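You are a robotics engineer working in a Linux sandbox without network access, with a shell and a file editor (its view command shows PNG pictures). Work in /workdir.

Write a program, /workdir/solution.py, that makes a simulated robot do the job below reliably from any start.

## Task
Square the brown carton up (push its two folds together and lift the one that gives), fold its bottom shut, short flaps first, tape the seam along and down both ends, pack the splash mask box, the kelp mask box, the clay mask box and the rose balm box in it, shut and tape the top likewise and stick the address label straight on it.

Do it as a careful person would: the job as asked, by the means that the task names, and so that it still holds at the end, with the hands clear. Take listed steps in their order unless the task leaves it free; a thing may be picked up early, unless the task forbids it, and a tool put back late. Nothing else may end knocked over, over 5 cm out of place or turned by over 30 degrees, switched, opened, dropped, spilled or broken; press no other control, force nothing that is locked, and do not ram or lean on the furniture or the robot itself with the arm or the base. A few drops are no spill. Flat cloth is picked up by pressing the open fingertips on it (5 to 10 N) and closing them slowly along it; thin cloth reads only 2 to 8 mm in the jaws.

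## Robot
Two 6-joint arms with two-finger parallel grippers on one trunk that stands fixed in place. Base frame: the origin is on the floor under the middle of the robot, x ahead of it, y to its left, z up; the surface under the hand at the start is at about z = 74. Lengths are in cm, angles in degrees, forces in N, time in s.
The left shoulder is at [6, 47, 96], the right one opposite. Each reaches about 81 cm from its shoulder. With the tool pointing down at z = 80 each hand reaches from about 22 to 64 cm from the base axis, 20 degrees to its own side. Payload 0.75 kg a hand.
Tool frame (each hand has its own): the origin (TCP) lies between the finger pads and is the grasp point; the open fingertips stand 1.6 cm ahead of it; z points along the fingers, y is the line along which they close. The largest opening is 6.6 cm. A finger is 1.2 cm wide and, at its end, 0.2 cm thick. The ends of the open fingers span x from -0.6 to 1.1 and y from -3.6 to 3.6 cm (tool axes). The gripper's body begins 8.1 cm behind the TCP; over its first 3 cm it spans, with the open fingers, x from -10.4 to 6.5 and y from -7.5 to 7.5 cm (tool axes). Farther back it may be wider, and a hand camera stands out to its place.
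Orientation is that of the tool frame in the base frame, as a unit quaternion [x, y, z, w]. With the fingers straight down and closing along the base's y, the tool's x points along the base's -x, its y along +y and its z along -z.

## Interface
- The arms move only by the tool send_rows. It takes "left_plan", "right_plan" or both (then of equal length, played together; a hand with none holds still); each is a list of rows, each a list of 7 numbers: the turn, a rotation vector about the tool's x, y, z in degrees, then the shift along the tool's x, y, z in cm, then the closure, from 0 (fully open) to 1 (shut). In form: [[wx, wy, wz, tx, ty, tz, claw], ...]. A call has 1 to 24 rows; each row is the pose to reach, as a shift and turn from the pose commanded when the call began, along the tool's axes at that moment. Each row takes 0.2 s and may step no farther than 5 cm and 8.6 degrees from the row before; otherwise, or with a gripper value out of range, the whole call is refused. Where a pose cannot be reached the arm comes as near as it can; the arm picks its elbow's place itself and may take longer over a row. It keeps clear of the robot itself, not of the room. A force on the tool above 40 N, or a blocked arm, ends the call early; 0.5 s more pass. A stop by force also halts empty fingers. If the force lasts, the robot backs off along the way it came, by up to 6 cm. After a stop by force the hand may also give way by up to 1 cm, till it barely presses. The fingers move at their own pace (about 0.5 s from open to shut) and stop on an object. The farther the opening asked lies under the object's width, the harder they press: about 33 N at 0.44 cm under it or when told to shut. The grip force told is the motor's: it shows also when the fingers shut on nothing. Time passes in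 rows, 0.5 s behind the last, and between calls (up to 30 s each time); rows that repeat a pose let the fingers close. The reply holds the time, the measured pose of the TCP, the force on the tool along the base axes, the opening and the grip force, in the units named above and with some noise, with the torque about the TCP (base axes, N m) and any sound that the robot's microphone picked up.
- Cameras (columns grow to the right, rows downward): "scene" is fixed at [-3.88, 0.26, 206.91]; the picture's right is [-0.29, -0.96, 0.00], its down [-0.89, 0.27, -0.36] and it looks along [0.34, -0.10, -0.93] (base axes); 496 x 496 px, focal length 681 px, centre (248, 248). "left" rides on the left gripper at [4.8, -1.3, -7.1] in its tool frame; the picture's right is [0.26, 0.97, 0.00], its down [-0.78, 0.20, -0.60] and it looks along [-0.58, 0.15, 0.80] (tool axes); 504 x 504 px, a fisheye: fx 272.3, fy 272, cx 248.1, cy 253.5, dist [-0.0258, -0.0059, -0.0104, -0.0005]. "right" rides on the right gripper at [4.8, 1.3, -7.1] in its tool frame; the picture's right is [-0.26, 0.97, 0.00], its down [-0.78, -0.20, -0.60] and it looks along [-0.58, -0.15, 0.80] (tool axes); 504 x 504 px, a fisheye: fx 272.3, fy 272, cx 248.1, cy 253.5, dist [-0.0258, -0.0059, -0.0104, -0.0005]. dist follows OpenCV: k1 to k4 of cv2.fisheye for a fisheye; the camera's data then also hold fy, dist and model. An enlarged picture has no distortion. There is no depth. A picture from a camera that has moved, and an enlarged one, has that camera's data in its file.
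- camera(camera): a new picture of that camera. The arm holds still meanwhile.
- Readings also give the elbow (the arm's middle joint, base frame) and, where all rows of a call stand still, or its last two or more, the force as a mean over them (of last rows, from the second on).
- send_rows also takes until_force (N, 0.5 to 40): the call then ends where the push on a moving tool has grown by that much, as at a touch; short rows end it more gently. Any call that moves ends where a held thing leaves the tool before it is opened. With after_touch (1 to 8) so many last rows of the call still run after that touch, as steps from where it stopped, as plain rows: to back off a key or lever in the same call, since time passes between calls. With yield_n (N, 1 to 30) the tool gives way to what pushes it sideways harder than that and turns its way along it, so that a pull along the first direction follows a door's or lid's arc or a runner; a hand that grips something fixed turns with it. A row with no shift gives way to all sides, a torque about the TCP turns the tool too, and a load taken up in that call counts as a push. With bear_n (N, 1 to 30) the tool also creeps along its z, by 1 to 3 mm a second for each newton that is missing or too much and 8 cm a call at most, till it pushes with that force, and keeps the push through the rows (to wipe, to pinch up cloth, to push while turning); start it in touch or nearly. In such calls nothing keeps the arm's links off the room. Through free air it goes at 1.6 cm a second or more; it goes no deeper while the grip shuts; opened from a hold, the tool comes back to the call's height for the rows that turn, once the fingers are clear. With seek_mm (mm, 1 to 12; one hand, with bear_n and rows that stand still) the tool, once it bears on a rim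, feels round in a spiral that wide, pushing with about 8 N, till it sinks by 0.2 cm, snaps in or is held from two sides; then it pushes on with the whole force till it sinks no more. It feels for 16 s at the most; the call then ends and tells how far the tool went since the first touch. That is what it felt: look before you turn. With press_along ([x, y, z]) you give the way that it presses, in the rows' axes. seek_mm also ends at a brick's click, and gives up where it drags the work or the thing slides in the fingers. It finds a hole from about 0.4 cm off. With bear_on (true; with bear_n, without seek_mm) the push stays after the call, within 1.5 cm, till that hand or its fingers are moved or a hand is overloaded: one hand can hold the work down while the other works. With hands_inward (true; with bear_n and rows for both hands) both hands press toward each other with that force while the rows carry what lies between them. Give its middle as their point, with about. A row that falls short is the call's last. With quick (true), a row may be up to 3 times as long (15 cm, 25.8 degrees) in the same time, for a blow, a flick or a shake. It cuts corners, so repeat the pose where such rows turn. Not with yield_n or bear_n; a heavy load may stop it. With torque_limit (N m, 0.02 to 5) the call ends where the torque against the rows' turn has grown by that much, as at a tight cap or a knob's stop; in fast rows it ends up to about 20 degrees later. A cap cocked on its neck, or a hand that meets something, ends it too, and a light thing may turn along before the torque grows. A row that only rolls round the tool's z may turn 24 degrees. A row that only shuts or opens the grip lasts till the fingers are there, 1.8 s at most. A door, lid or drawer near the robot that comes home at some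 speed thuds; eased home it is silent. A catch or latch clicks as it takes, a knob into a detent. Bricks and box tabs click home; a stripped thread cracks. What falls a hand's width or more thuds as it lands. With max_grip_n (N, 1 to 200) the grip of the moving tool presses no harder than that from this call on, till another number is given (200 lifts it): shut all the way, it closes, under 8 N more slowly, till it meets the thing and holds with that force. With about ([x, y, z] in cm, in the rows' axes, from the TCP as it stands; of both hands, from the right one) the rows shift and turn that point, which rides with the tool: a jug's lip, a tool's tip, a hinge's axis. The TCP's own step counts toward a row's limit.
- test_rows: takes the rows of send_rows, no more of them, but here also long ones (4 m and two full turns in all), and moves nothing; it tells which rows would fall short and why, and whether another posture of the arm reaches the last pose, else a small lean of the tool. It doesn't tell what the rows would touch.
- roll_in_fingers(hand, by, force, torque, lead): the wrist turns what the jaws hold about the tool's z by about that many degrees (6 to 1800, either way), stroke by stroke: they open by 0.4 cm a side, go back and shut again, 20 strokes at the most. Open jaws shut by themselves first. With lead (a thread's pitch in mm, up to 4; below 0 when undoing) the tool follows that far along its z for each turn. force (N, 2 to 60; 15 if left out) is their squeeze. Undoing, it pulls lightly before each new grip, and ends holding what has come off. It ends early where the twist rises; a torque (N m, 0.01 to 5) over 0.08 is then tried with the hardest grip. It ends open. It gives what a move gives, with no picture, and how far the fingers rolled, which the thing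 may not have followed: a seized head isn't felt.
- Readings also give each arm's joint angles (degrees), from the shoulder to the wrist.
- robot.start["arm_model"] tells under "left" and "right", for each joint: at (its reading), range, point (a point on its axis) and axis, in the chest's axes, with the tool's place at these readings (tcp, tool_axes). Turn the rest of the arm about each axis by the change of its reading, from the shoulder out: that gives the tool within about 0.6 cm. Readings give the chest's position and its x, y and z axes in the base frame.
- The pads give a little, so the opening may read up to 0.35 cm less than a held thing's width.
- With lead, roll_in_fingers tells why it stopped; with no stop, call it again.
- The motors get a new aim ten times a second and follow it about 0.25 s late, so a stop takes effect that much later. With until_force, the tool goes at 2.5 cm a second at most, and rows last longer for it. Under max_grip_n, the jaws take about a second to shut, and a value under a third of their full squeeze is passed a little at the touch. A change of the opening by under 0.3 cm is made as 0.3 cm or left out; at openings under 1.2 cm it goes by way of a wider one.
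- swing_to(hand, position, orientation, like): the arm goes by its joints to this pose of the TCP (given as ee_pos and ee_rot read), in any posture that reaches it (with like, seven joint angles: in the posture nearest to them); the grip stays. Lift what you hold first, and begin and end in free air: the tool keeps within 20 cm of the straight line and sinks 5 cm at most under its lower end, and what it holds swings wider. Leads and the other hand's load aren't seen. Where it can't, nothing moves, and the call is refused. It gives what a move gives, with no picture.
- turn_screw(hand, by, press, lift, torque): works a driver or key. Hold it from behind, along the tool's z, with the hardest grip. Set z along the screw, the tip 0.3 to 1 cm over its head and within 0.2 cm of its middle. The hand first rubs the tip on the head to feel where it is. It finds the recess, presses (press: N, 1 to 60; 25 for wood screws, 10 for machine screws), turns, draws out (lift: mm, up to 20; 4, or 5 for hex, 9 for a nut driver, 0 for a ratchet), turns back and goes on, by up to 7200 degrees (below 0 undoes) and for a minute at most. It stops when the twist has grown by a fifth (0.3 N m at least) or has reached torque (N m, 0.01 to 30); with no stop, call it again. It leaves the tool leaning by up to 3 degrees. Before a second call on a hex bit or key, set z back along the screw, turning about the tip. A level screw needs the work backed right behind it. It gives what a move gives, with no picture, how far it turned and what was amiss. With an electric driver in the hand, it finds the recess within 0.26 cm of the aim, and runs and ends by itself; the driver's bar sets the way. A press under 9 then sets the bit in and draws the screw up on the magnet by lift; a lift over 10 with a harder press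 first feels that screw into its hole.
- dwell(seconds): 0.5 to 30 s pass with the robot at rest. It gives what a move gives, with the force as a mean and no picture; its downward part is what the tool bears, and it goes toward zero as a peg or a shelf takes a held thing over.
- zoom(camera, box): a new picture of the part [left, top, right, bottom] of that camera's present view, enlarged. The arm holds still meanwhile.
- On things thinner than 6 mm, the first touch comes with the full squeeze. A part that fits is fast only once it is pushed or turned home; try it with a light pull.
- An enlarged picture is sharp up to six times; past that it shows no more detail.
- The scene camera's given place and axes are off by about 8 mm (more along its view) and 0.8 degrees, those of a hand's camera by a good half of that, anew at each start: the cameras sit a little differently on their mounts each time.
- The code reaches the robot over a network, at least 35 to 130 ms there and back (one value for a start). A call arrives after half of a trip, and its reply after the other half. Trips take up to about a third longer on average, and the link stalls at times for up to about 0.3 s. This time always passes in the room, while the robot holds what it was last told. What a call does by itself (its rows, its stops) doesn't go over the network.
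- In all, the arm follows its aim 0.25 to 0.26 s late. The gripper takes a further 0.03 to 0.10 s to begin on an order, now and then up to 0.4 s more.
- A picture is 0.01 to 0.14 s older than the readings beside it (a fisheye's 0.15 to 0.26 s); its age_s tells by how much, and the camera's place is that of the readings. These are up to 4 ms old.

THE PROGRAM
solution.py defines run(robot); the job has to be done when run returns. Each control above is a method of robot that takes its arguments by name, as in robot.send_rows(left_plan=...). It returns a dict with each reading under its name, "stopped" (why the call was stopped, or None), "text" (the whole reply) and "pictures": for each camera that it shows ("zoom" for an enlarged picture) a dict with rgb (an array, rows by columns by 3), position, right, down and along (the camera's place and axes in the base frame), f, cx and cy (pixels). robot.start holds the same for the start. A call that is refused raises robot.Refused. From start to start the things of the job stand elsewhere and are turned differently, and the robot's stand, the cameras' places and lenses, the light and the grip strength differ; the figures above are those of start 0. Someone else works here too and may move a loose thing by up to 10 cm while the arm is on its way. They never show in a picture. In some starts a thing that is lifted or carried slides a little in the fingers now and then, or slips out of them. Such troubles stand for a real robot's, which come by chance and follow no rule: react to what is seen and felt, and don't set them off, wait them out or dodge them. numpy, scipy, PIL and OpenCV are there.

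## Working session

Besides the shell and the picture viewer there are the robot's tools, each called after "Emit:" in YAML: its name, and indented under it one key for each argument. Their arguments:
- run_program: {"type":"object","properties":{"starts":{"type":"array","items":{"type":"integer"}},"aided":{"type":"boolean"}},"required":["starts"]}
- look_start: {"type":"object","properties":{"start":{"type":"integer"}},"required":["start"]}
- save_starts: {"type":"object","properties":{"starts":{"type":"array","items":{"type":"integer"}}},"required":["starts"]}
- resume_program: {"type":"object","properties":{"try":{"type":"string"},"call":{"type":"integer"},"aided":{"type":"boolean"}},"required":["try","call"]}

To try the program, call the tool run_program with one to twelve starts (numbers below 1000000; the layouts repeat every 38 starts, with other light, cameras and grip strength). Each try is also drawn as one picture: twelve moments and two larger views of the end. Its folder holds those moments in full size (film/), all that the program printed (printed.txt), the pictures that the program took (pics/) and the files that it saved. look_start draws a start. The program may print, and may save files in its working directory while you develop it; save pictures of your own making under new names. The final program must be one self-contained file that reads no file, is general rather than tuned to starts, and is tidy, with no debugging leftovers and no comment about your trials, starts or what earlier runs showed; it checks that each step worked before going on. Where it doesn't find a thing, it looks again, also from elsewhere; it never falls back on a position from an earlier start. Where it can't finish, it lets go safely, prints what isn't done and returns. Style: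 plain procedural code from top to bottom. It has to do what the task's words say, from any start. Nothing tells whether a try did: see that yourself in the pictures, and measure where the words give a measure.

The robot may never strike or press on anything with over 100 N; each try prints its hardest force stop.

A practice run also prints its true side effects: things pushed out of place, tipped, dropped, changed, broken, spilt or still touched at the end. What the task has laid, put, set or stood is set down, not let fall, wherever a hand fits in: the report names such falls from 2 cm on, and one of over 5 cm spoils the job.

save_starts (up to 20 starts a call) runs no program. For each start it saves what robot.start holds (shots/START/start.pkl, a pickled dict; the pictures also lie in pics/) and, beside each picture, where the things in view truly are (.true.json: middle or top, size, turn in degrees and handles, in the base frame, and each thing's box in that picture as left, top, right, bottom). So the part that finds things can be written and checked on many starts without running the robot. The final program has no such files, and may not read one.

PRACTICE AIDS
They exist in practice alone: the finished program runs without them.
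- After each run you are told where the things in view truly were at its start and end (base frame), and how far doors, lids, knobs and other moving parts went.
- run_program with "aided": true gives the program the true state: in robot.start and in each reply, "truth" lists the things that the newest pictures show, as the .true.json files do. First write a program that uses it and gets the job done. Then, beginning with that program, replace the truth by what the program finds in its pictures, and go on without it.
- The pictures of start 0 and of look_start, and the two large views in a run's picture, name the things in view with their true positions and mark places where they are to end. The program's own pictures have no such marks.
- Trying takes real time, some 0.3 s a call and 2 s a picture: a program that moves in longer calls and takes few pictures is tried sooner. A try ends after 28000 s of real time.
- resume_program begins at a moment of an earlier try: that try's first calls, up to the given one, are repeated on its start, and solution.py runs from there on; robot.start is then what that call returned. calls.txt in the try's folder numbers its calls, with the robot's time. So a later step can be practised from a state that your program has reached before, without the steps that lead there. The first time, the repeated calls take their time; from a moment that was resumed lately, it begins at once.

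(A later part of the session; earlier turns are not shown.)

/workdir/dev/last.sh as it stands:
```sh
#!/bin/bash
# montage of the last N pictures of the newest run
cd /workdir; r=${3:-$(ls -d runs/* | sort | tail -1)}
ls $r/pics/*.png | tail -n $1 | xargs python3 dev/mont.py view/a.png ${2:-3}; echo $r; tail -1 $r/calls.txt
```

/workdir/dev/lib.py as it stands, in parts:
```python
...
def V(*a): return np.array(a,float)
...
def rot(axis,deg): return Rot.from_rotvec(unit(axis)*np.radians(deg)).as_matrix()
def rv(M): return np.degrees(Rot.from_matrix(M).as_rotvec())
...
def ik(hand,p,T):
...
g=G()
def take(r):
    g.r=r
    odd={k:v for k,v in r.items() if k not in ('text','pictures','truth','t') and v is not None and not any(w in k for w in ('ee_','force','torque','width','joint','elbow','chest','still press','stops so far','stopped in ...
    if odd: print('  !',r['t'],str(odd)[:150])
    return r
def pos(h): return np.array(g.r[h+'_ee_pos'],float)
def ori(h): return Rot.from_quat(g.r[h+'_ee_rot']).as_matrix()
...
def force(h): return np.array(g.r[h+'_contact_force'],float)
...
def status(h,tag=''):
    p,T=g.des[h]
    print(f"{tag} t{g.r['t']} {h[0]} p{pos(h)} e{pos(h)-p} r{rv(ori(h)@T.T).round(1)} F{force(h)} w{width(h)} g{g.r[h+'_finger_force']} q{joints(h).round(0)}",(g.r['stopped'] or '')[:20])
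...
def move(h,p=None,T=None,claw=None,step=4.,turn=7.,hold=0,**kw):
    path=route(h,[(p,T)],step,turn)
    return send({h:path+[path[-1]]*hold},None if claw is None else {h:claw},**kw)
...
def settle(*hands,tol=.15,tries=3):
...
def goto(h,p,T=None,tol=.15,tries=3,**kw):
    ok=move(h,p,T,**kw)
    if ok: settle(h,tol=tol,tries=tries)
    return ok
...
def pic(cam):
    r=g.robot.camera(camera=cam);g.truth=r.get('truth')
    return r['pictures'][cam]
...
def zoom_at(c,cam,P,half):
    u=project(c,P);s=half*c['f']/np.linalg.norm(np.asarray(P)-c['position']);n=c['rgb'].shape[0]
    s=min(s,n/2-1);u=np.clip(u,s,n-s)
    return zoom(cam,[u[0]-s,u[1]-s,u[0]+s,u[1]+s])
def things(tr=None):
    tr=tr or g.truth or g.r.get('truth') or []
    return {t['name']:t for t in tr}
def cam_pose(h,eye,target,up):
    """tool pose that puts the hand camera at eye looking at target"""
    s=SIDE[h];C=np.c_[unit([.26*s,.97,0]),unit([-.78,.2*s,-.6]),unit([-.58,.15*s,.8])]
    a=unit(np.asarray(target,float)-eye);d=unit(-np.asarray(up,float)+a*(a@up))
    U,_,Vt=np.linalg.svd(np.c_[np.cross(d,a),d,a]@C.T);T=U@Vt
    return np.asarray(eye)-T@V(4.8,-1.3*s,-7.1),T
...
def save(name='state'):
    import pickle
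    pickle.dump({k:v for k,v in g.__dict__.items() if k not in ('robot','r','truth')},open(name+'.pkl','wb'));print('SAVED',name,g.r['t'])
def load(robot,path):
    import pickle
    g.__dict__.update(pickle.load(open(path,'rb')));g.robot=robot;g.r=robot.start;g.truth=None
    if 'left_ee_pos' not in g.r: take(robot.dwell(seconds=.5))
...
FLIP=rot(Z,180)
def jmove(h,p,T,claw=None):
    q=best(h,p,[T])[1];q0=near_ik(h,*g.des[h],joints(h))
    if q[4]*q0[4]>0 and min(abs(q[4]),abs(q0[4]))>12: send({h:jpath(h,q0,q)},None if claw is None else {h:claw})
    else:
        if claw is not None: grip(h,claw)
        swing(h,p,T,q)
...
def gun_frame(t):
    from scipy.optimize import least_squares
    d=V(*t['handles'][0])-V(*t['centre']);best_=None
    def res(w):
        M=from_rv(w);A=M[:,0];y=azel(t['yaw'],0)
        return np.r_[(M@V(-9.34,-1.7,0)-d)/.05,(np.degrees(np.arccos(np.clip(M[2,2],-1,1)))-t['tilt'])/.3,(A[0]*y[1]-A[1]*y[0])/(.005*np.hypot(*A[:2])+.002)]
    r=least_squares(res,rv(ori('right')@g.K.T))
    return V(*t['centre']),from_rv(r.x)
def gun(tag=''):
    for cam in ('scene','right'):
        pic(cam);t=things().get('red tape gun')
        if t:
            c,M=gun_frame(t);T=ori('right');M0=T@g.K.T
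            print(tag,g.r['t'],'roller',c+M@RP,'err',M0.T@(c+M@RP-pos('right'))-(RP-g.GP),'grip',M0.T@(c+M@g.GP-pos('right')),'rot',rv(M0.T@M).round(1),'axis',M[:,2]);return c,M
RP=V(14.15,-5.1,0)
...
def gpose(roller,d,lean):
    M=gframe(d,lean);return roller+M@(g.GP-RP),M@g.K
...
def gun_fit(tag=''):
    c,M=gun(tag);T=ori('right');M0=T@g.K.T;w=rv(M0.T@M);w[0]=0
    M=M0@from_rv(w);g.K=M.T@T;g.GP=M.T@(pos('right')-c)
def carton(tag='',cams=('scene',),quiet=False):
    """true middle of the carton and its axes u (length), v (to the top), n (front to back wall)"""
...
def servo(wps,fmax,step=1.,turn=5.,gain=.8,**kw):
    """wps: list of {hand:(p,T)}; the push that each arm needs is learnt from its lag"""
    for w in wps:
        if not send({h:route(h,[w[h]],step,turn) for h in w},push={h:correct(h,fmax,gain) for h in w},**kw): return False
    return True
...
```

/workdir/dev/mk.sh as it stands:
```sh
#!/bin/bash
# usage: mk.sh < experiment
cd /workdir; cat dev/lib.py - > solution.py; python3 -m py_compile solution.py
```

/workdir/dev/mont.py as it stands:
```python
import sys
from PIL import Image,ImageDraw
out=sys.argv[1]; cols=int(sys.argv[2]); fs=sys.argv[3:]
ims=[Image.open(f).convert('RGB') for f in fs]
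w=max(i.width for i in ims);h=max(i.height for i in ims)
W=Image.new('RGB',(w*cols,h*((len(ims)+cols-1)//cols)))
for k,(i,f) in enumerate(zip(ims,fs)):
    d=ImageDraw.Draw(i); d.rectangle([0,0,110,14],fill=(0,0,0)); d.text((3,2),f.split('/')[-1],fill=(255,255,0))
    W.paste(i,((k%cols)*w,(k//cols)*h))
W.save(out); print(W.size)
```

```bash
cd /workdir; r=$(ls -d runs/* | tail -1); cat $r/printed.txt | cut -c1-220; dev/last.sh 3 3
```

```text
wall[-3.44  2.04  0.  ] t491.8 r p[ 55.13 -15.1  106.77] e[-0.04 -0.09 -0.56] r[-0.9  0.1  0.5] F[ 5.6 -0.3 -3.7] w2.2 g29.8 q[ 27.  22.  67.  22.  56. -42.] 
    491.8 roller [ 52.07 -15.23  87.03] err [-0.    0.48  0.07] grip [-0.05  0.13 -0.05] rot [ 0.9 -0.5  1.1] axis [-0.52 -0.86  0.02]
    roller [-12.63  -0.18  -5.85]
    491.8 mid [41.3 -8.6 87.1] u [ 0.86 -0.51 -0.  ] v [-0. -0. -1.] th 88.2 bf=90 bk=90 bl=90 br=90 tf=1 tl=0 
up[-3.44  2.04  0.  ] t494.3 r p[ 54.93 -15.   110.69] e[-0.24  0.01 -0.44] r[-1.1  0.1  0.8] F[-0.9 -4.3 -7. ] w2.2 g30.5 q[ 27.  23.  59.  21.  63. -39.] 
    494.3 roller [ 51.93 -15.3   90.89] err [0.06 0.56 0.12] grip [-0.01  0.04  0.  ] rot [-0.3 -0.3  1.5] axis [-0.49 -0.87  0.02]
    roller [-12.55  -0.32  -1.99]
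    494.3 mid [41.3 -8.6 87.1] u [ 0.86 -0.51 -0.  ] v [-0. -0. -1.] th 88.2 bf=90 bk=90 bl=90 br=90 tf=1 tl=0 
corner[-0.  0. -5.] t500.6 r p[ 51.88 -13.45 111.76] e[ 0.39 -0.63 -1.82] r[-2.3  1.4  0.1] F[ 5.5  1.  -3. ] w2.2 g30.0 q[ 34.  17.  66.   8.  58. -33.] 
    500.6 roller [ 51.5  -15.97  91.63] err [0.33 0.63 0.1 ] grip [ 0.26  0.04 -0.04] rot [ 1.4 -0.6  1.8] axis [-0.53 -0.85  0.05]
    roller [-12.52  -1.11  -1.25]
    500.6 mid [41.3 -8.6 87.1] u [ 0.86 -0.51 -0.  ] v [-0. -0. -1.] th 88.2 bf=90 bk=90 bl=90 br=90 tf=1 tl=0 
top[-0.  0. -5.] t503.6 r p[ 42.53  -7.89 113.74] e[-0.41 -0.15  0.16] r[-1.  -1.   0.9] F[2.6 2.8 4.2] w2.34 g30.6 q[ 50.   7.  77.  -9.  52. -16.] 
    503.6 roller [ 45.42 -14.16  94.18] err [0.63 3.07 2.59] grip [0.69 0.08 0.1 ] rot [-7.2 -6.6  7.7] axis [-0.42 -0.89  0.16]
    roller [-6.38 -2.66  1.3 ]
    503.6 mid [41.3 -8.6 87.1] u [ 0.86 -0.52 -0.  ] v [-0. -0. -1.] th 88.2 bf=90 bk=90 bl=90 br=90 tf=1 tl=0 
[('red tape gun', {'name': 'red tape gun', 'centre': [45.5, -11.6, 109.0], 'size': [30.7, 12.5, 5.8], 'yaw': -45.0, 'tilt': 81, 'foot_top_z': [92.2, 125.8], 'handles': [[41.2, -8.2, 116.8]]})]
SAVED state 503.6
(1512, 504)
runs/057_start24
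296 504.4 s zoom
```

View /workdir/view/a.png

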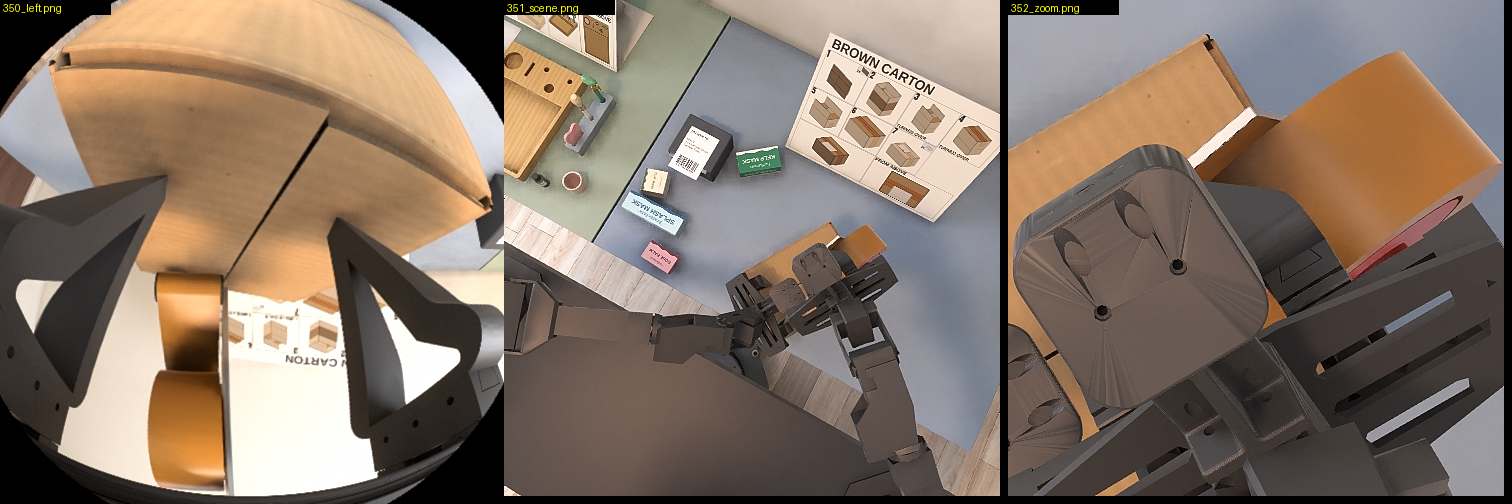

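```bash
cd /workdir; dev/mk.sh <<'E'
def run(robot):
    load(robot,'/workdir/runs/057_start24/state.pkl')
    h='right';top,d=g.top,g.d;n=np.cross(d,Z)
    p,T=g.des[h]
    move(h,p+d*2+Z*3+n*2.5,step=1,push={h:Z*0});status(h)
    gun_fit('a');goto(h,*gpose(top-d*2+Z*3,d,35),step=1);status(h);gun('b')
    c=pic('scene');zoom_at(c,'scene',top-d*9,8);c=pic('left');zoom_at(c,'left',top-d*7+Z*2,8);pic('right')
E
```

```text
(no output)
```

Emit:
resume_program:
  try: "057_start24"
  call: 296
  aided: true

```text
start 24: the program ran to its end; ended at 512 s after 12 calls; force stops 0; side effects: order carton back bottom is still touched; order carton front bottom is still touched; order gun is still touched; picture: runs/058_start24/film.png
truly, at the start (base frame, cm): brown carton middle [46.2, -3.3, 74.2], turned -90.0 degrees; splash mask box middle [47.6, 17.2, 76.3], turned 78.0 degrees; brown carton inside top [41.2, -3.3, 81.8], turned -90.0 degrees; kelp mask box middle [65.0, 14.0, 75.8], turned 129.0 degrees; clay mask box middle [46.6, 33.3, 76.3], turned -170.0 degrees; rose balm box middle [32.3, 23.3, 75.6], turned 86.0 degrees; address label middle [57.7, 27.8, 81.5], turned -90.0 degrees; brown carton front bottom flap middle [36.8, -3.3, 74.2], turned to 0.0 degrees (shut 90.0, open 0.0); brown carton back bottom flap middle [36.8, -18.2, 75.1], turned to 0.0 degrees (shut 90.0, open 0.0); brown carton left bottom flap middle [37.2, 0.3, 74.8], turned to 0.0 degrees (shut 90.0, open 0.0); brown carton back wall middle [46.2, -18.2, 75.1], turned to 178.0 degrees (shut 90.0, open 0.0); brown carton left wall middle [46.2, 0.3, 74.8], turned to 2.0 degrees (shut 90.0, open 0.0); label feeder middle [60.3, 27.7, 77.7], turned -90.0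 degrees; small pink bowl middle [38.2, 51.7, 75.8], turned -90.0 degrees; brown carton front top flap middle [55.6, -3.3, 74.2], turned to 0.0 degrees (shut 90.0, open 0.0); brown carton left top flap middle [55.2, 0.3, 74.8], turned to 0.0 degrees (shut 90.0, open 0.0)
truly, at the end (base frame, cm): brown carton middle [37.0, -15.2, 87.2], turned -31.0 degrees; splash mask box middle [40.8, 29.9, 76.3], turned 90.0 degrees; brown carton inside top [40.9, -8.6, 92.1], turned -31.0 degrees; kelp mask box middle [65.0, 14.0, 75.8], turned 129.0 degrees; clay mask box middle [47.7, 33.6, 76.3], turned -163.0 degrees; rose balm box middle [32.3, 23.3, 75.6], turned 86.0 degrees; address label middle [57.7, 27.8, 81.5], turned -90.0 degrees; brown carton left bottom flap middle [34.7, -5.1, 92.3], turned to 90.0 degrees (shut 90.0, open 0.0); brown carton front bottom flap middle [38.9, -11.9, 92.7], turned to 90.3 degrees (shut 90.0, open 0.0); red tape gun middle [41.0, -9.0, 110.3], turned -33.0 degrees; brown carton back bottom flap middle [43.3, -5.6, 92.7], turned to 90.3 degrees (shut 90.0, open 0.0); brown carton left wall middle [31.5, -3.0, 87.1], turned to 88.1 degrees (shut 90.0, open 0.0); brown carton back wall middle [45.3, -2.3, 87.2], turned to 91.9 degrees (shut 90.0, open 0.0); brown carton right bottom flap middle [47.5, -12.4, 92.4], turned to 90.0 degrees (shut 90.0, open 0.0); brown carton left top flap middle [31.5, -3.0, 78.1], turned to -0.0 degrees (shut 90.0, open 0.0); brown carton right wall middle [50.7, -14.5, 87.2], turned to 88.1 degrees (shut 90.0, open 0.0)
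truly, parts that move: brown carton front bottom flap turns from 90 (shut) to 0 (open) degrees: 0 at the start, 0 to 90.3 on the way, 90.3 at the end; brown carton back bottom flap turns from 90 (shut) to 0 (open) degrees: 0 at the start, 0 to 90.3 on the way, 90.3 at the end; brown carton left bottom flap turns from 90 (shut) to 0 (open) degrees: 0 at the start, 0 to 90 on the way, 90 at the end; brown carton back wall turns from 90 (shut) to 0 (open) degrees: 178 at the start, 91.8 to 178 on the way, 91.9 at the end; brown carton left wall turns from 90 (shut) to 0 (open) degrees: 2 at the start, 2 to 88.2 on the way, 88.1 at the end; brown carton front top flap turns from 90 (shut) to 0 (open) degrees: 0 at the start, 0 to 0 on the way, 0 at the end; brown carton left top flap turns from 90 (shut) to 0 (open) degrees: 0 at the start, 0 to 0 on the way, -0 at the end; brown carton right bottom flap turns from 90 (shut) to 0 (open) degrees: 90 at the start, 90 to 90 on the way, 90 at the end
 t506.1 r p[ 42.25  -4.65 116.  ] e[-0.25 -0.08 -0.58] r[-1.2  0.2  0.1] F[-2.4 -2.7 -6.8] w2.16 g30.2 q[ 53.  14.  63. -11.  61. -13.] 
a 506.1 roller [42.44 -9.71 95.83] err [0.5  0.44 2.54] grip [0.76 0.11 0.1 ] rot [-0.2 -7.1  0.9] axis [-0.53 -0.84  0.14]
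 t511.1 r p[ 36.89  -4.67 114.56] e[ 1.16 -0.86  0.11] r[-0.6 -0.5 -1.4] F[ 11.7 -12.7  -0.3] w2.16 g29.7 q[ 65.   3.  88. -44.  45.   8.] 
b 511.1 roller [ 44.58 -11.59  95.91] err [0.58 0.43 0.38] grip [0.54 0.1  0.27] rot [-1.1 -0.2  0.9] axis [-0.52 -0.85  0.02]
```

```bash
cd /workdir; r=$(ls -d runs/* | tail -1); ls $r/pics/*.png | tail -4 | grep -v left | xargs python3 dev/mont.py view/a.png 3
```

```text
(1512, 504)
```

View /workdir/view/a.png

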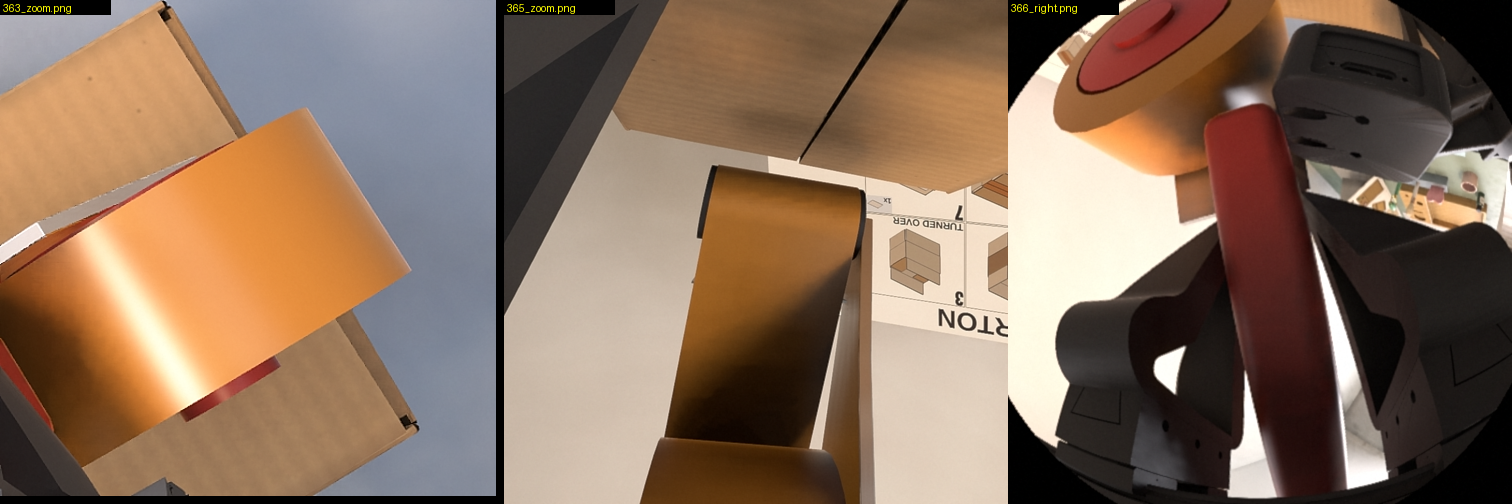

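```bash
cd /workdir
for r in 039 040 041 042 043 044 045; do echo $r $(ls runs/${r}_*/pics | grep png | grep -c zoom); done; ls view | head -50
```

```text
039 0
040 1
041 0
042 2
043 5
044 3
045 0
a.png
m0.png
m1.png
m2.png
m3.png
m4.png
top0.png
top1.png
```

```bash
cd /workdir; dev/mk.sh <<'E'
def run(robot):
    load(robot,'/workdir/runs/055_start24/state.pkl')
    h='right';M=rot(Z,10);c0=V(48.6,-44.4,76.9);N=c0+M@V(13.3,-3.6,0)
    for eye,up in ((N+V(0,0,17),-X),(N+M@V(-2,-11,13),Z*0+M@V(0,-1,0)),(N+M@V(8,3,15),-X)):
        p,T=cam_pose(h,eye,N,up)
        print(p,[q.round(0) for q in ik(h,p,T)])
        if not ik(h,p,T): continue
        jmove(h,p,T);settle(h);c=pic('right');zoom_at(c,'right',N,5.5)
    c=pic('scene');zoom_at(c,'scene',V(77,-8,74),16)
E
```

```text
(no output)
```

Emit:
resume_program:
  try: "055_start24"
  call: 237
  aided: true

```text
start 24: the program ran to its end; ended at 458 s after 8 calls; force stops 0; side effects: order carton back bottom is still touched; order carton front bottom is still touched; picture: runs/059_start24/film.png
truly, at the start (base frame, cm): brown carton middle [46.2, -3.3, 74.2], turned -90.0 degrees; splash mask box middle [47.6, 17.2, 76.3], turned 78.0 degrees; brown carton inside top [41.2, -3.3, 81.8], turned -90.0 degrees; kelp mask box middle [65.0, 14.0, 75.8], turned 129.0 degrees; clay mask box middle [46.6, 33.3, 76.3], turned -170.0 degrees; rose balm box middle [32.3, 23.3, 75.6], turned 86.0 degrees; address label middle [57.7, 27.8, 81.5], turned -90.0 degrees; brown carton front bottom flap middle [36.8, -3.3, 74.2], turned to 0.0 degrees (shut 90.0, open 0.0); brown carton back bottom flap middle [36.8, -18.2, 75.1], turned to 0.0 degrees (shut 90.0, open 0.0); brown carton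 left bottom flap middle [37.2, 0.3, 74.8], turned to 0.0 degrees (shut 90.0, open 0.0); brown carton back wall middle [46.2, -18.2, 75.1], turned to 178.0 degrees (shut 90.0, open 0.0); brown carton left wall middle [46.2, 0.3, 74.8], turned to 2.0 degrees (shut 90.0, open 0.0); label feeder middle [60.3, 27.7, 77.7], turned -90.0 degrees; small pink bowl middle [38.2, 51.7, 75.8], turned -90.0 degrees; brown carton front top flap middle [55.6, -3.3, 74.2], turned to 0.0 degrees (shut 90.0, open 0.0); brown carton left top flap middle [55.2, 0.3, 74.8], turned to 0.0 degrees (shut 90.0, open 0.0)
truly, at the end (base frame, cm): brown carton middle [37.2, -15.1, 87.1], turned -31.0 degrees; splash mask box middle [40.8, 29.9, 76.3], turned 90.0 degrees; brown carton inside top [41.1, -8.5, 92.1], turned -31.0 degrees; kelp mask box middle [65.0, 14.0, 75.8], turned 129.0 degrees; clay mask box middle [47.7, 33.6, 76.3], turned -163.0 degrees; rose balm box middle [32.3, 23.3, 75.6], turned 86.0 degrees; address label middle [57.7, 27.8, 81.5], turned -90.0 degrees; brown carton left bottom flap middle [34.9, -4.9, 92.3], turned to 90.0 degrees (shut 90.0, open 0.0); brown carton front bottom flap middle [39.1, -11.8, 92.7], turned to 90.3 degrees (shut 90.0, open 0.0); brown carton back bottom flap middle [43.5, -5.4, 92.7], turned to 90.3 degrees (shut 90.0, open 0.0); brown carton left wall middle [31.7, -2.9, 87.1], turned to 88.2 degrees (shut 90.0, open 0.0); brown carton back wall middle [45.4, -2.1, 87.1], turned to 91.8 degrees (shut 90.0, open 0.0); brown carton right bottom flap middle [47.7, -12.3, 92.3], turned to 90.0 degrees (shut 90.0, open 0.0); red tape gun middle [48.6, -44.4, 76.9], turned 10.0 degrees; brown carton left top flap middle [31.7, -2.9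, 78.1], turned to -0.0 degrees (shut 90.0, open 0.0); brown carton front top flap middle [37.2, -15.0, 77.8], turned to 1.2 degrees (shut 90.0, open 0.0)
truly, parts that move: brown carton front bottom flap turns from 90 (shut) to 0 (open) degrees: 0 at the start, 0 to 90.3 on the way, 90.3 at the end; brown carton back bottom flap turns from 90 (shut) to 0 (open) degrees: 0 at the start, 0 to 90.3 on the way, 90.3 at the end; brown carton left bottom flap turns from 90 (shut) to 0 (open) degrees: 0 at the start, 0 to 90 on the way, 90 at the end; brown carton back wall turns from 90 (shut) to 0 (open) degrees: 178 at the start, 91.7 to 178 on the way, 91.8 at the end; brown carton left wall turns from 90 (shut) to 0 (open) degrees: 2 at the start, 2 to 88.3 on the way, 88.2 at the end; brown carton front top flap turns from 90 (shut) to 0 (open) degrees: 0 at the start, 0 to 1.2 on the way, 1.2 at the end; brown carton left top flap turns from 90 (shut) to 0 (open) degrees: 0 at the start, 0 to 0 on the way, -0 at the end; brown carton right bottom flap turns from 90 (shut) to 0 (open) degrees: 90 at the start, 90 to 90 on the way, 90 at the end
[ 62.06 -45.67  85.24] []
[ 62.39 -51.36  83.17] [array([  -6.,   46.,   64.,    6.,   63., -124.]), array([  -6.,   46.,   64., -174.,  -63.,   56.])]
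[ 65.75 -43.47  84.49] []
```

```bash
cd /workdir; r=$(ls -d runs/* | tail -1); ls $r/pics/*zoom.png | xargs python3 dev/mont.py view/a.png 2
```

```text
(1008, 504)
```

View /workdir/view/a.png

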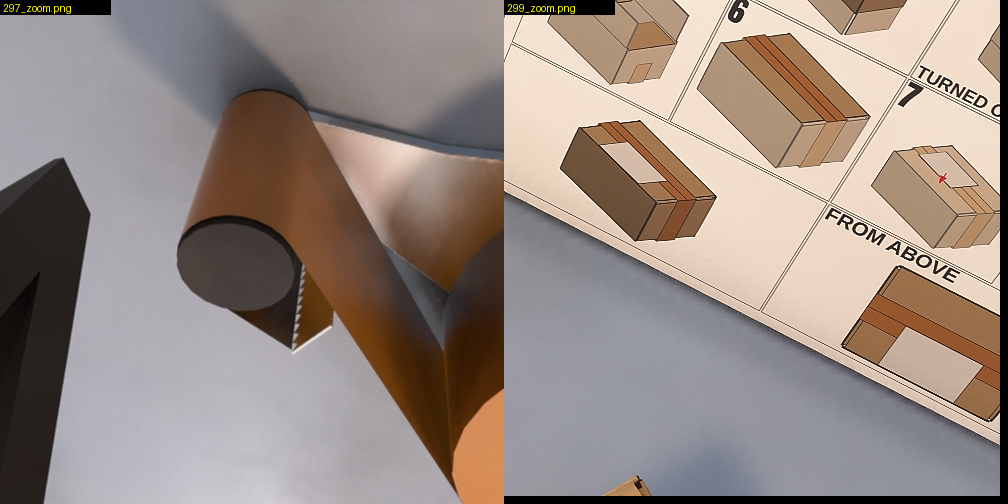

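```bash
cd /workdir; dev/mk.sh <<'E'
def where(tag):
    c,M=gun(tag);r=c+M@RP-g.top;print('    roller',V(r@g.d,r@np.cross(g.d,Z),r[2]),'phi',np.degrees(np.arctan2(-M[2,1],-M[2,0])).round(1),'F',force('right'))
def run(robot):
    load(robot,'/workdir/runs/056_start24/state.pkl')
    h='right';top,d=g.top,g.d;n=np.cross(d,Z)
    P=lambda s,z,lean=0:gpose(top+d*s+Z*z,d,lean)
    move(h,*P(-15,4),step=2,push={h:Z*4})
    for lean,s,f in ((10,-7,16),(-20,-7,12),(-38,-7,8),(-54,-7,7)):
        print([q.round(0) for q in ik(h,*P(s,1,lean))][:1])
        goto(h,*P(s,3.5,lean),step=2);gun_fit('fit');goto(h,*P(s,2.2,lean),step=1)
        move(h,*P(s,.9,lean),step=.5);move(h,push={h:Z*(4-f)},hold=3);take(robot.dwell(seconds=3));where(f'lean{lean}')
        move(h,*P(s+2,.9,lean),step=.5);where('rolled')
        move(h,*P(s+2,3.5,lean),step=1,push={h:Z*4});status(h)
        c=pic('left');zoom_at(c,'left',top-d*6+Z*2,7)
E
```

```text
(no output)
```

Emit:
resume_program:
  try: "056_start24"
  call: 269
  aided: true

```text
start 24: the program ran to its end; ended at 548 s after 61 calls; force stops 0; side effects: order carton back bottom is still touched; order carton front bottom is still touched; order gun is still touched; picture: runs/060_start24/film.png
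truly, at the start (base frame, cm): brown carton middle [46.2, -3.3, 74.2], turned -90.0 degrees; splash mask box middle [47.6, 17.2, 76.3], turned 78.0 degrees; brown carton inside top [41.2, -3.3, 81.8], turned -90.0 degrees; kelp mask box middle [65.0, 14.0, 75.8], turned 129.0 degrees; clay mask box middle [46.6, 33.3, 76.3], turned -170.0 degrees; rose balm box middle [32.3, 23.3, 75.6], turned 86.0 degrees; address label middle [57.7, 27.8, 81.5], turned -90.0 degrees; brown carton front bottom flap middle [36.8, -3.3, 74.2], turned to 0.0 degrees (shut 90.0, open 0.0); brown carton back bottom flap middle [36.8, -18.2, 75.1], turned to 0.0 degrees (shut 90.0, open 0.0); brown carton left bottom flap middle [37.2, 0.3, 74.8], turned to 0.0 degrees (shut 90.0, open 0.0); brown carton back wall middle [46.2, -18.2, 75.1], turned to 178.0 degrees (shut 90.0, open 0.0); brown carton left wall middle [46.2, 0.3, 74.8], turned to 2.0 degrees (shut 90.0, open 0.0); label feeder middle [60.3, 27.7, 77.7], turned -90.0 degrees; small pink bowl middle [38.2, 51.7, 75.8], turned -90.0 degrees; brown carton front top flap middle [55.6, -3.3, 74.2], turned to 0.0 degrees (shut 90.0, open 0.0); brown carton left top flap middle [55.2, 0.3, 74.8], turned to 0.0 degrees (shut 90.0, open 0.0)
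truly, at the end (base frame, cm): brown carton middle [37.2, -15.1, 87.1], turned -31.0 degrees; splash mask box middle [40.8, 29.9, 76.3], turned 90.0 degrees; brown carton inside top [41.1, -8.5, 92.1], turned -31.0 degrees; kelp mask box middle [65.0, 14.0, 75.8], turned 129.0 degrees; clay mask box middle [47.7, 33.6, 76.3], turned -163.0 degrees; rose balm box middle [32.3, 23.3, 75.6], turned 86.0 degrees; address label middle [57.7, 27.8, 81.5], turned -90.0 degrees; brown carton left bottom flap middle [34.9, -4.9, 92.3], turned to 90.1 degrees (shut 90.0, open 0.0); brown carton front bottom flap middle [39.1, -11.8, 92.7], turned to 90.3 degrees (shut 90.0, open 0.0); red tape gun middle [53.7, -17.1, 107.2], turned 149.0 degrees; brown carton back bottom flap middle [43.5, -5.4, 92.7], turned to 90.3 degrees (shut 90.0, open 0.0); brown carton left wall middle [31.7, -2.8, 87.1], turned to 88.2 degrees (shut 90.0, open 0.0); brown carton back wall middle [45.4, -2.1, 87.1], turned to 91.8 degrees (shut 90.0, open 0.0); brown carton right bottom flap middle [47.7, -12.3, 92.3], turned to 90.0 degrees (shut 90.0, open 0.0); brown carton left top flap middle [31.7, -2.8, 78.1], turned to -0.0 degrees (shut 90.0, open 0.0); brown carton right wall middle [50.9, -14.3, 87.1], turned to 88.2 degrees (shut 90.0, open 0.0)
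truly, parts that move: brown carton front bottom flap turns from 90 (shut) to 0 (open) degrees: 0 at the start, 0 to 90.3 on the way, 90.3 at the end; brown carton back bottom flap turns from 90 (shut) to 0 (open) degrees: 0 at the start, 0 to 90.3 on the way, 90.3 at the end; brown carton left bottom flap turns from 90 (shut) to 0 (open) degrees: 0 at the start, 0 to 90.1 on the way, 90.1 at the end; brown carton back wall turns from 90 (shut) to 0 (open) degrees: 178 at the start, 91.8 to 178 on the way, 91.8 at the end; brown carton left wall turns from 90 (shut) to 0 (open) degrees: 2 at the start, 2 to 88.2 on the way, 88.2 at the end; brown carton front top flap turns from 90 (shut) to 0 (open) degrees: 0 at the start, 0 to 0 on the way, 0 at the end; brown carton left top flap turns from 90 (shut) to 0 (open) degrees: 0 at the start, 0 to 0 on the way, -0 at the end; brown carton right bottom flap turns from 90 (shut) to 0 (open) degrees: 90 at the start, 90 to 90.1 on the way, 90 at the end
.7] axis [-0.51 -0.86  0.  ]
    roller [-6.11 -0.74  3.07] phi 31.7 F [-1.2 -0.6 -4.3]
UNREACHABLE right [ 60.44 -17.99 107.74]
UNREACHABLE right [ 60.01 -17.73 107.74]
rolled 535.3 roller [ 44.57 -11.51  94.75] err [-0.64 -0.26 -0.45] grip [-0.65 -0.17 -0.26] rot [-1.2  0.7 -0.4] axis [-0.49 -0.87  0.02]
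    roller [-4.29 -0.82  1.87] phi 33.2 F [ 6.2  2.4 -1.9]
UNREACHABLE right [ 59.15 -17.22 109.48]
UNREACHABLE right [ 59.15 -17.22 110.34]
 t536.7 r p[ 56.45 -16.53 113.12] e[-2.7   0.69  2.78] r[-3.7 -3.6  0.5] F[-3.9 -0.9 -5.2] w2.2 g30.3 q[ 17.  44.  20.  46.  94. -19.] 
[]
UNREACHABLE right [ 60.29 -17.89 109.19]
UNREACHABLE right [ 61.42 -18.57 108.04]
UNREACHABLE right [ 62.56 -19.24 106.89]
UNREACHABLE right [ 63.69 -19.92 105.74]
  ! 537.8 {'right hand out of reach, approached as far as the arm can': 'row 1 (row 1: the arm is stretched; short by 0.9 cm and 2.0 degrees)'}
fit 537.8 roller [ 44.29 -11.54  98.41] err [-0.6  -0.11 -0.13] grip [-0.65 -0.38  0.  ] rot [-0.9  0.5  0.7] axis [-0.5  -0.87  0.  ]
UNREACHABLE right [ 63.54 -19.85 104.76]
UNREACHABLE right [ 63.39 -19.78 103.78]
  ! 538.8 {'right hand out of reach, approached as far as the arm can': 'row 1 (row 1: the arm is stretched; short by 2.5 cm and 4.0 degrees)'}
UNREACHABLE right [ 63.39 -19.78 103.35]
UNREACHABLE right [ 63.39 -19.78 102.92]
UNREACHABLE right [ 63.39 -19.78 102.48]
  ! 539.8 {'right hand out of reach, approached as far as the arm can': 'row 1 (row 1: the arm is stretched; short by 2.5 cm and 4.0 degrees)'}
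UNREACHABLE right [ 63.39 -19.78 102.48]
UNREACHABLE right [ 63.39 -19.78 102.48]
UNREACHABLE right [ 63.39 -19.78 102.48]
UNREACHABLE right [ 63.39 -19.78 102.48]
lean-54 544.8 roller [ 44.75 -11.8   97.17] err [0.15 0.03 0.03] grip [0.14 0.   0.1 ] rot [-0.1  0.2  0.1] axis [-0.51 -0.86  0.  ]
    roller [-4.58 -0.97  4.29] phi 37.4 F [-1.9 -0.1 -4.9]
UNREACHABLE right [ 62.96 -19.53 102.48]
UNREACHABLE right [ 62.53 -19.27 102.48]
UNREACHABLE right [ 62.11 -19.02 102.48]
UNREACHABLE right [ 61.68 -18.76 102.48]
rolled 546.4 roller [ 43.61 -10.61  96.03] err [-0.2   0.14 -0.44] grip [-0.22  0.1  -0.25] rot [0.4 0.5 0.1] axis [-0.52 -0.85  0.02]
    roller [-3.   -0.53  3.16] phi 38.6 F [ 7.1  1.4 -3.3]
UNREACHABLE right [ 61.68 -18.76 103.35]
UNREACHABLE right [ 61.68 -18.76 104.22]
UNREACHABLE right [ 61.68 -18.76 105.08]
 t547.7 r p[ 55.95 -16.68 112.28] e[-5.73  2.08  7.2 ] r[ -8.7 -13.3  -0.1] F[-3.5 -1.2 -5.3] w2.2 g29.6 q[ 16.  41.  31.  51.  90. -20.]
```

```bash
cd /workdir; r=$(ls -d runs/* | tail -1); ls $r/pics/*zoom.png | tail -4| xargs python3 dev/mont.py view/a.png 4; grep -v "^fit" $r/printed.txt | head -8 | cut -c1-200
```

```text
(2016, 504)
[array([ 39.,  12.,  70.,   5.,  55., -27.])]
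  ! 500.6 {'heard': 'rip'}
lean10 504.3 roller [ 47.32 -12.27  94.05] err [-0.04 -0.    0.  ] grip [-0.05 -0.06 -0.02] rot [ 0.1 -0.1  0.2] axis [-0.51 -0.86 -0.  ]
    roller [-7.04 -0.06  1.18] phi -10.6 F [2.2 2.8 8.8]
  ! 505.8 {'heard': 'rip'}
rolled 505.8 roller [ 46.47 -12.29  94.01] err [ 0.03  0.13 -0.09] grip [ 0.01  0.   -0.05] rot [ 1.3 -0.1  0.4] axis [-0.54 -0.84  0.  ]
    roller [-6.32 -0.52  1.14] phi -11.7 F [ 3.4 -0.1 10.3]
 t507.2 r p[ 45.95  -9.8  116.5 ] e[ 0.07  0.05 -0.13] r[-0.4 -0.1 -0.3] F[-2.7 -1.5 -6.1] w2.2 g30.1 q[ 42.  11.  66.   2.  59. -23.] 
```

View /workdir/view/a.png

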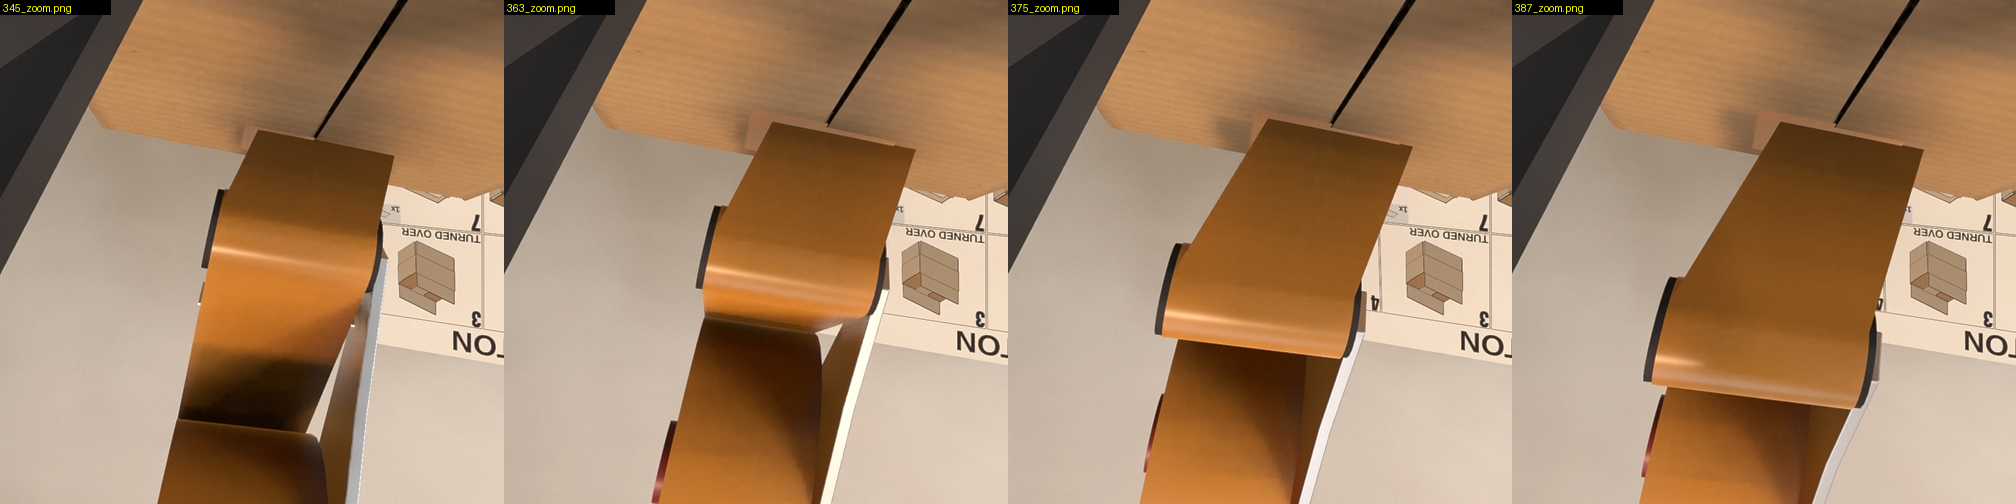

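```bash
cd /workdir
grep -v "^fit\|UNREACH" runs/060_start24/printed.txt | sed -n 9,24p | cut -c1-170; dev/mk.sh <<'E'
def where(tag):
    c,M=gun(tag);r=c+M@RP-g.top;print('    roller',V(r@g.d,r@np.cross(g.d,Z),r[2]),'phi',np.degrees(np.arctan2(-M[2,1],-M[2,0])).round(1),'F',force('right'))
def run(robot):
    load(robot,'/workdir/runs/056_start24/state.pkl')
    h='right';top,d=g.top,g.d;n=np.cross(d,Z)
    P=lambda s,z,lean=0:gpose(top+d*s+Z*z,d,lean)
    move(h,push={h:Z*4});lean=-12
    goto(h,*P(-14,-5,lean),step=2);gun_fit('fit');goto(h,*P(-13.5,-5,lean),step=1)
    move(h,*P(-12.5,-5,lean),step=.5)
    for f in (2,4,6,8,10,12):
        move(h,push={h:Z*4+d*f},hold=3);where(f'f{f}')
    carton('c',('scene','left'))
    move(h,*P(-12.5,-3,lean),step=.5);where('rolled')
    move(h,*P(-15,-1,lean),step=1,push={h:Z*4});status(h)
    c=pic('scene');zoom_at(c,'scene',top-d*12,7);c=pic('left');zoom_at(c,'left',top-d*12,7)
E
```

```text
[array([ 20.,  33.,  43.,  37.,  79., -32.])]
lean-20 522.0 roller [ 46.58 -12.51  94.03] err [-0.22 -0.8   0.1 ] grip [-0.07 -0.03  0.07] rot [-1.4  0.1 -2.4] axis [-0.5  -0.87  0.  ]
    roller [-6.52 -0.65  1.16] phi 22.8 F [3.4 1.8 4.6]
  ! 523.6 {'heard': 'rip'}
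rolled 523.6 roller [ 45.   -11.31  94.03] err [-0.25 -0.72 -0.18] grip [-0.12  0.03 -0.01] rot [ 0.8  0.4 -2.2] axis [-0.53 -0.84  0.02]
    roller [-4.55 -0.42  1.15] phi 22.8 F [4.9 0.9 6.5]
 t525.0 r p[ 54.37 -14.97 113.92] e[-0.23 -0.02  0.33] r[-0.1 -0.2  0.4] F[-4.3 -1.6 -7. ] w2.2 g29.9 q[ 22.  31.  41.  36.  81. -28.] 
[]
  ! 526.7 {'right hand out of reach, approached as far as the arm can': 'row 3 (row 3: the arm is stretched; short by 1.1 cm and 2.0 degrees)'}
  ! 527.7 {'right hand out of reach, approached as far as the arm can': 'row 1 (row 1: the arm is stretched; short by 3.5 cm and 5.0 degrees)'}
  ! 528.6 {'right hand out of reach, approached as far as the arm can': 'row 1 (row 1: the arm is stretched; short by 3.3 cm and 5.0 degrees)'}
lean-38 533.7 roller [ 46.18 -12.38  95.94] err [-0.39 -0.06 -0.21] grip [-0.45 -0.3   0.09] rot [0.3 0.8 0.7] axis [-0.51 -0.86  0.  ]
    roller [-6.11 -0.74  3.07] phi 31.7 F [-1.2 -0.6 -4.3]
rolled 535.3 roller [ 44.57 -11.51  94.75] err [-0.64 -0.26 -0.45] grip [-0.65 -0.17 -0.26] rot [-1.2  0.7 -0.4] axis [-0.49 -0.87  0.02]
    roller [-4.29 -0.82  1.87] phi 33.2 F [ 6.2  2.4 -1.9]
 t536.7 r p[ 56.45 -16.53 113.12] e[-2.7   0.69  2.78] r[-3.7 -3.6  0.5] F[-3.9 -0.9 -5.2] w2.2 g30.3 q[ 17.  44.  20.  46.  94. -19.] 
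```

Emit:
resume_program:
  try: "056_start24"
  call: 269
  aided: true

```text
start 24: the program ran to its end; ended at 511 s after 32 calls; force stops 0; side effects: order carton back bottom is still touched; order carton front bottom is still touched; order gun is still touched; picture: runs/061_start24/film.png
truly, at the start (base frame, cm): brown carton middle [46.2, -3.3, 74.2], turned -90.0 degrees; splash mask box middle [47.6, 17.2, 76.3], turned 78.0 degrees; brown carton inside top [41.2, -3.3, 81.8], turned -90.0 degrees; kelp mask box middle [65.0, 14.0, 75.8], turned 129.0 degrees; clay mask box middle [46.6, 33.3, 76.3], turned -170.0 degrees; rose balm box middle [32.3, 23.3, 75.6], turned 86.0 degrees; address label middle [57.7, 27.8, 81.5], turned -90.0 degrees; brown carton front bottom flap middle [36.8, -3.3, 74.2], turned to 0.0 degrees (shut 90.0, open 0.0); brown carton back bottom flap middle [36.8, -18.2, 75.1], turned to 0.0 degrees (shut 90.0, open 0.0); brown carton left bottom flap middle [37.2, 0.3, 74.8], turned to 0.0 degrees (shut 90.0, open 0.0); brown carton back wall middle [46.2, -18.2, 75.1], turned to 178.0 degrees (shut 90.0, open 0.0); brown carton left wall middle [46.2, 0.3, 74.8], turned to 2.0 degrees (shut 90.0, open 0.0); label feeder middle [60.3, 27.7, 77.7], turned -90.0 degrees; small pink bowl middle [38.2, 51.7, 75.8], turned -90.0 degrees; brown carton front top flap middle [55.6, -3.3, 74.2], turned to 0.0 degrees (shut 90.0, open 0.0); brown carton left top flap middle [55.2, 0.3, 74.8], turned to 0.0 degrees (shut 90.0, open 0.0)
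truly, at the end (base frame, cm): brown carton middle [37.2, -15.1, 87.1], turned -31.0 degrees; splash mask box middle [40.8, 29.9, 76.3], turned 90.0 degrees; brown carton inside top [41.1, -8.5, 92.1], turned -31.0 degrees; kelp mask box middle [65.0, 14.0, 75.8], turned 129.0 degrees; clay mask box middle [47.7, 33.6, 76.3], turned -163.0 degrees; rose balm box middle [32.3, 23.3, 75.6], turned 86.0 degrees; address label middle [57.7, 27.8, 81.5], turned -90.0 degrees; brown carton left bottom flap middle [34.9, -4.9, 92.3], turned to 90.0 degrees (shut 90.0, open 0.0); brown carton front bottom flap middle [39.1, -11.8, 92.7], turned to 90.3 degrees (shut 90.0, open 0.0); brown carton back bottom flap middle [43.5, -5.4, 92.7], turned to 90.3 degrees (shut 90.0, open 0.0); red tape gun middle [61.0, -21.2, 104.6], turned 154.0 degrees; brown carton left wall middle [31.7, -2.8, 87.1], turned to 88.2 degrees (shut 90.0, open 0.0); brown carton back wall middle [45.4, -2.1, 87.1], turned to 91.8 degrees (shut 90.0, open 0.0); brown carton right bottom flap middle [47.7, -12.3, 92.3], turned to 90.0 degrees (shut 90.0, open 0.0); brown carton left top flap middle [31.7, -2.8, 78.1], turned to -0.0 degrees (shut 90.0, open 0.0); brown carton right wall middle [50.9, -14.3, 87.1], turned to 88.2 degrees (shut 90.0, open 0.0)
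truly, parts that move: brown carton front bottom flap turns from 90 (shut) to 0 (open) degrees: 0 at the start, 0 to 90.3 on the way, 90.3 at the end; brown carton back bottom flap turns from 90 (shut) to 0 (open) degrees: 0 at the start, 0 to 90.3 on the way, 90.3 at the end; brown carton left bottom flap turns from 90 (shut) to 0 (open) degrees: 0 at the start, 0 to 90 on the way, 90 at the end; brown carton back wall turns from 90 (shut) to 0 (open) degrees: 178 at the start, 91.8 to 178 on the way, 91.8 at the end; brown carton left wall turns from 90 (shut) to 0 (open) degrees: 2 at the start, 2 to 88.2 on the way, 88.2 at the end; brown carton front top flap turns from 90 (shut) to 0 (open) degrees: 0 at the start, 0 to 0 on the way, 0 at the end; brown carton left top flap turns from 90 (shut) to 0 (open) degrees: 0 at the start, 0 to 0 on the way, -0 at the end; brown carton right bottom flap turns from 90 (shut) to 0 (open) degrees: 90 at the start, 90 to 90 on the way, 90 at the end
fit 492.9 roller [ 53.44 -15.55  88.4 ] err [-0.3   0.11 -0.02] grip [-0.33 -0.05  0.01] rot [0.2 0.  0.5] axis [-0.51 -0.86 -0.  ]
f2 499.0 roller [ 52.11 -14.96  87.57] err [ 0.02  0.04 -0.02] grip [0.02 0.07 0.02] rot [-0.   0.1 -0.1] axis [-0.5  -0.86  0.  ]
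    roller [-12.53   0.07  -5.3 ] phi 11.7 F [ 3.5  0.4 -4. ]
f4 500.6 roller [ 52.36 -15.02  87.39] err [0.14 0.44 0.02] grip [0.09 0.09 0.  ] rot [ 0.1 -0.1  1. ] axis [-0.5  -0.87  0.  ]
    roller [-12.78   0.14  -5.48] phi 10.3 F [ 8.5  0.9 -2.5]
f6 502.1 roller [ 52.17 -15.09  87.39] err [0.18 0.65 0.24] grip [ 0.1   0.01 -0.01] rot [-1.7 -0.5  1.8] axis [-0.47 -0.88  0.  ]
    roller [-12.65  -0.01  -5.49] phi 9.5 F [ 6.4 -1.6 -4.1]
f8 503.7 roller [ 52.34 -14.79  87.28] err [0.28 1.21 0.2 ] grip [ 0.14  0.04 -0.06] rot [ 1.2 -0.9  3.5] axis [-0.5  -0.87  0.01]
    roller [-12.65   0.33  -5.59] phi 7.9 F [ 7.1 -0.2 -3.2]
f10 505.3 roller [ 52.23 -14.85  87.23] err [0.32 1.99 0.38] grip [ 0.12  0.   -0.  ] rot [-0.3 -1.1  5.8] axis [-0.46 -0.89  0.02]
    roller [-12.58   0.22  -5.65] phi 5.7 F [ 2.3 -2.8 -4.6]
f12 506.8 roller [ 52.44 -14.82  87.09] err [0.43 2.55 0.62] grip [0.23 0.   0.  ] rot [-1.2 -1.7  7.4] axis [-0.44 -0.9   0.02]
    roller [-12.75   0.35  -5.79] phi 4.4 F [ 7.2 -2.3 -4.3]
c 506.8 mid [41.3 -8.6 87.1] u [ 0.86 -0.51 -0.  ] v [-0.  0. -1.] th 88.2 bf=90 bk=90 bl=90 br=90 tl=0 
  ! 508.6 {'heard': 'rip'}
rolled 508.6 roller [ 52.26 -15.12  89.38] err [0.42 3.06 1.26] grip [0.28 0.03 0.03] rot [-2.7 -3.4  8.6] axis [-0.4  -0.92  0.04]
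    roller [-12.74   0.01  -3.49] phi 3.4 F [-1.4 -5.3 -6.3]
 t510.3 r p[ 61.11 -19.36 110.41] e[ 0.05 -0.53  0.21] r[-0.  -0.2 -0.3] F[-3.4 -1.6 -5. ] w2.16 g29.9 q[ 17.  43.  26.  32.  84. -35.]
```

```bash
cd /workdir; r=$(ls -d runs/* | tail -1); ls $r/pics/*zoom.png | tail -2| xargs python3 dev/mont.py view/b.png 2; dev/mk.sh <<'E'
def where(tag):
    for cam in ('scene','right','left'):
        pic(cam);t=things().get('red tape gun')
        if t: break
    c,M=gun_frame(t);r=c+M@RP-g.top;M0=ori('right')@g.K.T
    print(tag,'roller',V(r@g.d,r@np.cross(g.d,Z),r[2]),'lean',-np.degrees(np.arctan2(-M[2,1],-M[2,0])).round(1),'skew',rv(M0.T@M).round(1),'axis',(M[:,2]@g.d*57).round(1),(M[2,2]*57).round(1),'F',force('right'),'e',pos('right')-g.des['right'][0])
def run(robot):
    load(robot,'/workdir/runs/056_start24/state.pkl')
    h='right';top,d=g.top,g.d;n=np.cross(d,Z)
    P=lambda s,z,lean=0:gpose(top+d*s+Z*z,d,lean)
    move(h,push={h:Z*4});lean=-12
    goto(h,*P(-14,-5,lean),step=2);gun_fit('fit');goto(h,*P(-13.5,-5,lean),step=1)
    for f in (2,4,6,8):
        move(h,*P(-12.5,-5,lean),step=.5)
        move(h,push={h:Z*4+d*f},hold=2);take(robot.dwell(seconds=4));where(f'f{f}')
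        move(h,*P(-12.5,-3.5,lean),step=.5);r=g.r.get('heard');where('rolled')
        if r: break
        move(h,*P(-13.5,-3.5,lean),push={h:Z*4});goto(h,*P(-13.5,-5,lean))
    move(h,*P(-12.5,-1,lean),step=.5,push={h:Z*4+d*2});where('up')
    move(h,*P(-12.8,1.5,lean),step=.7,push={h:Z*4});where('over')
    move(h,*P(-10,1.6,0),step=.7);where('on');move(h,*P(-9,1,5),step=.7,push={h:Z*1});where('on')
    for s in (-7,-5,-3): servo([{h:P(s,.9,5)}],8,step=.7);where(f's{s}')
    c=pic('left');zoom_at(c,'left',top-d*7,7)
    save()
E
```

```text
(1008, 504)
```

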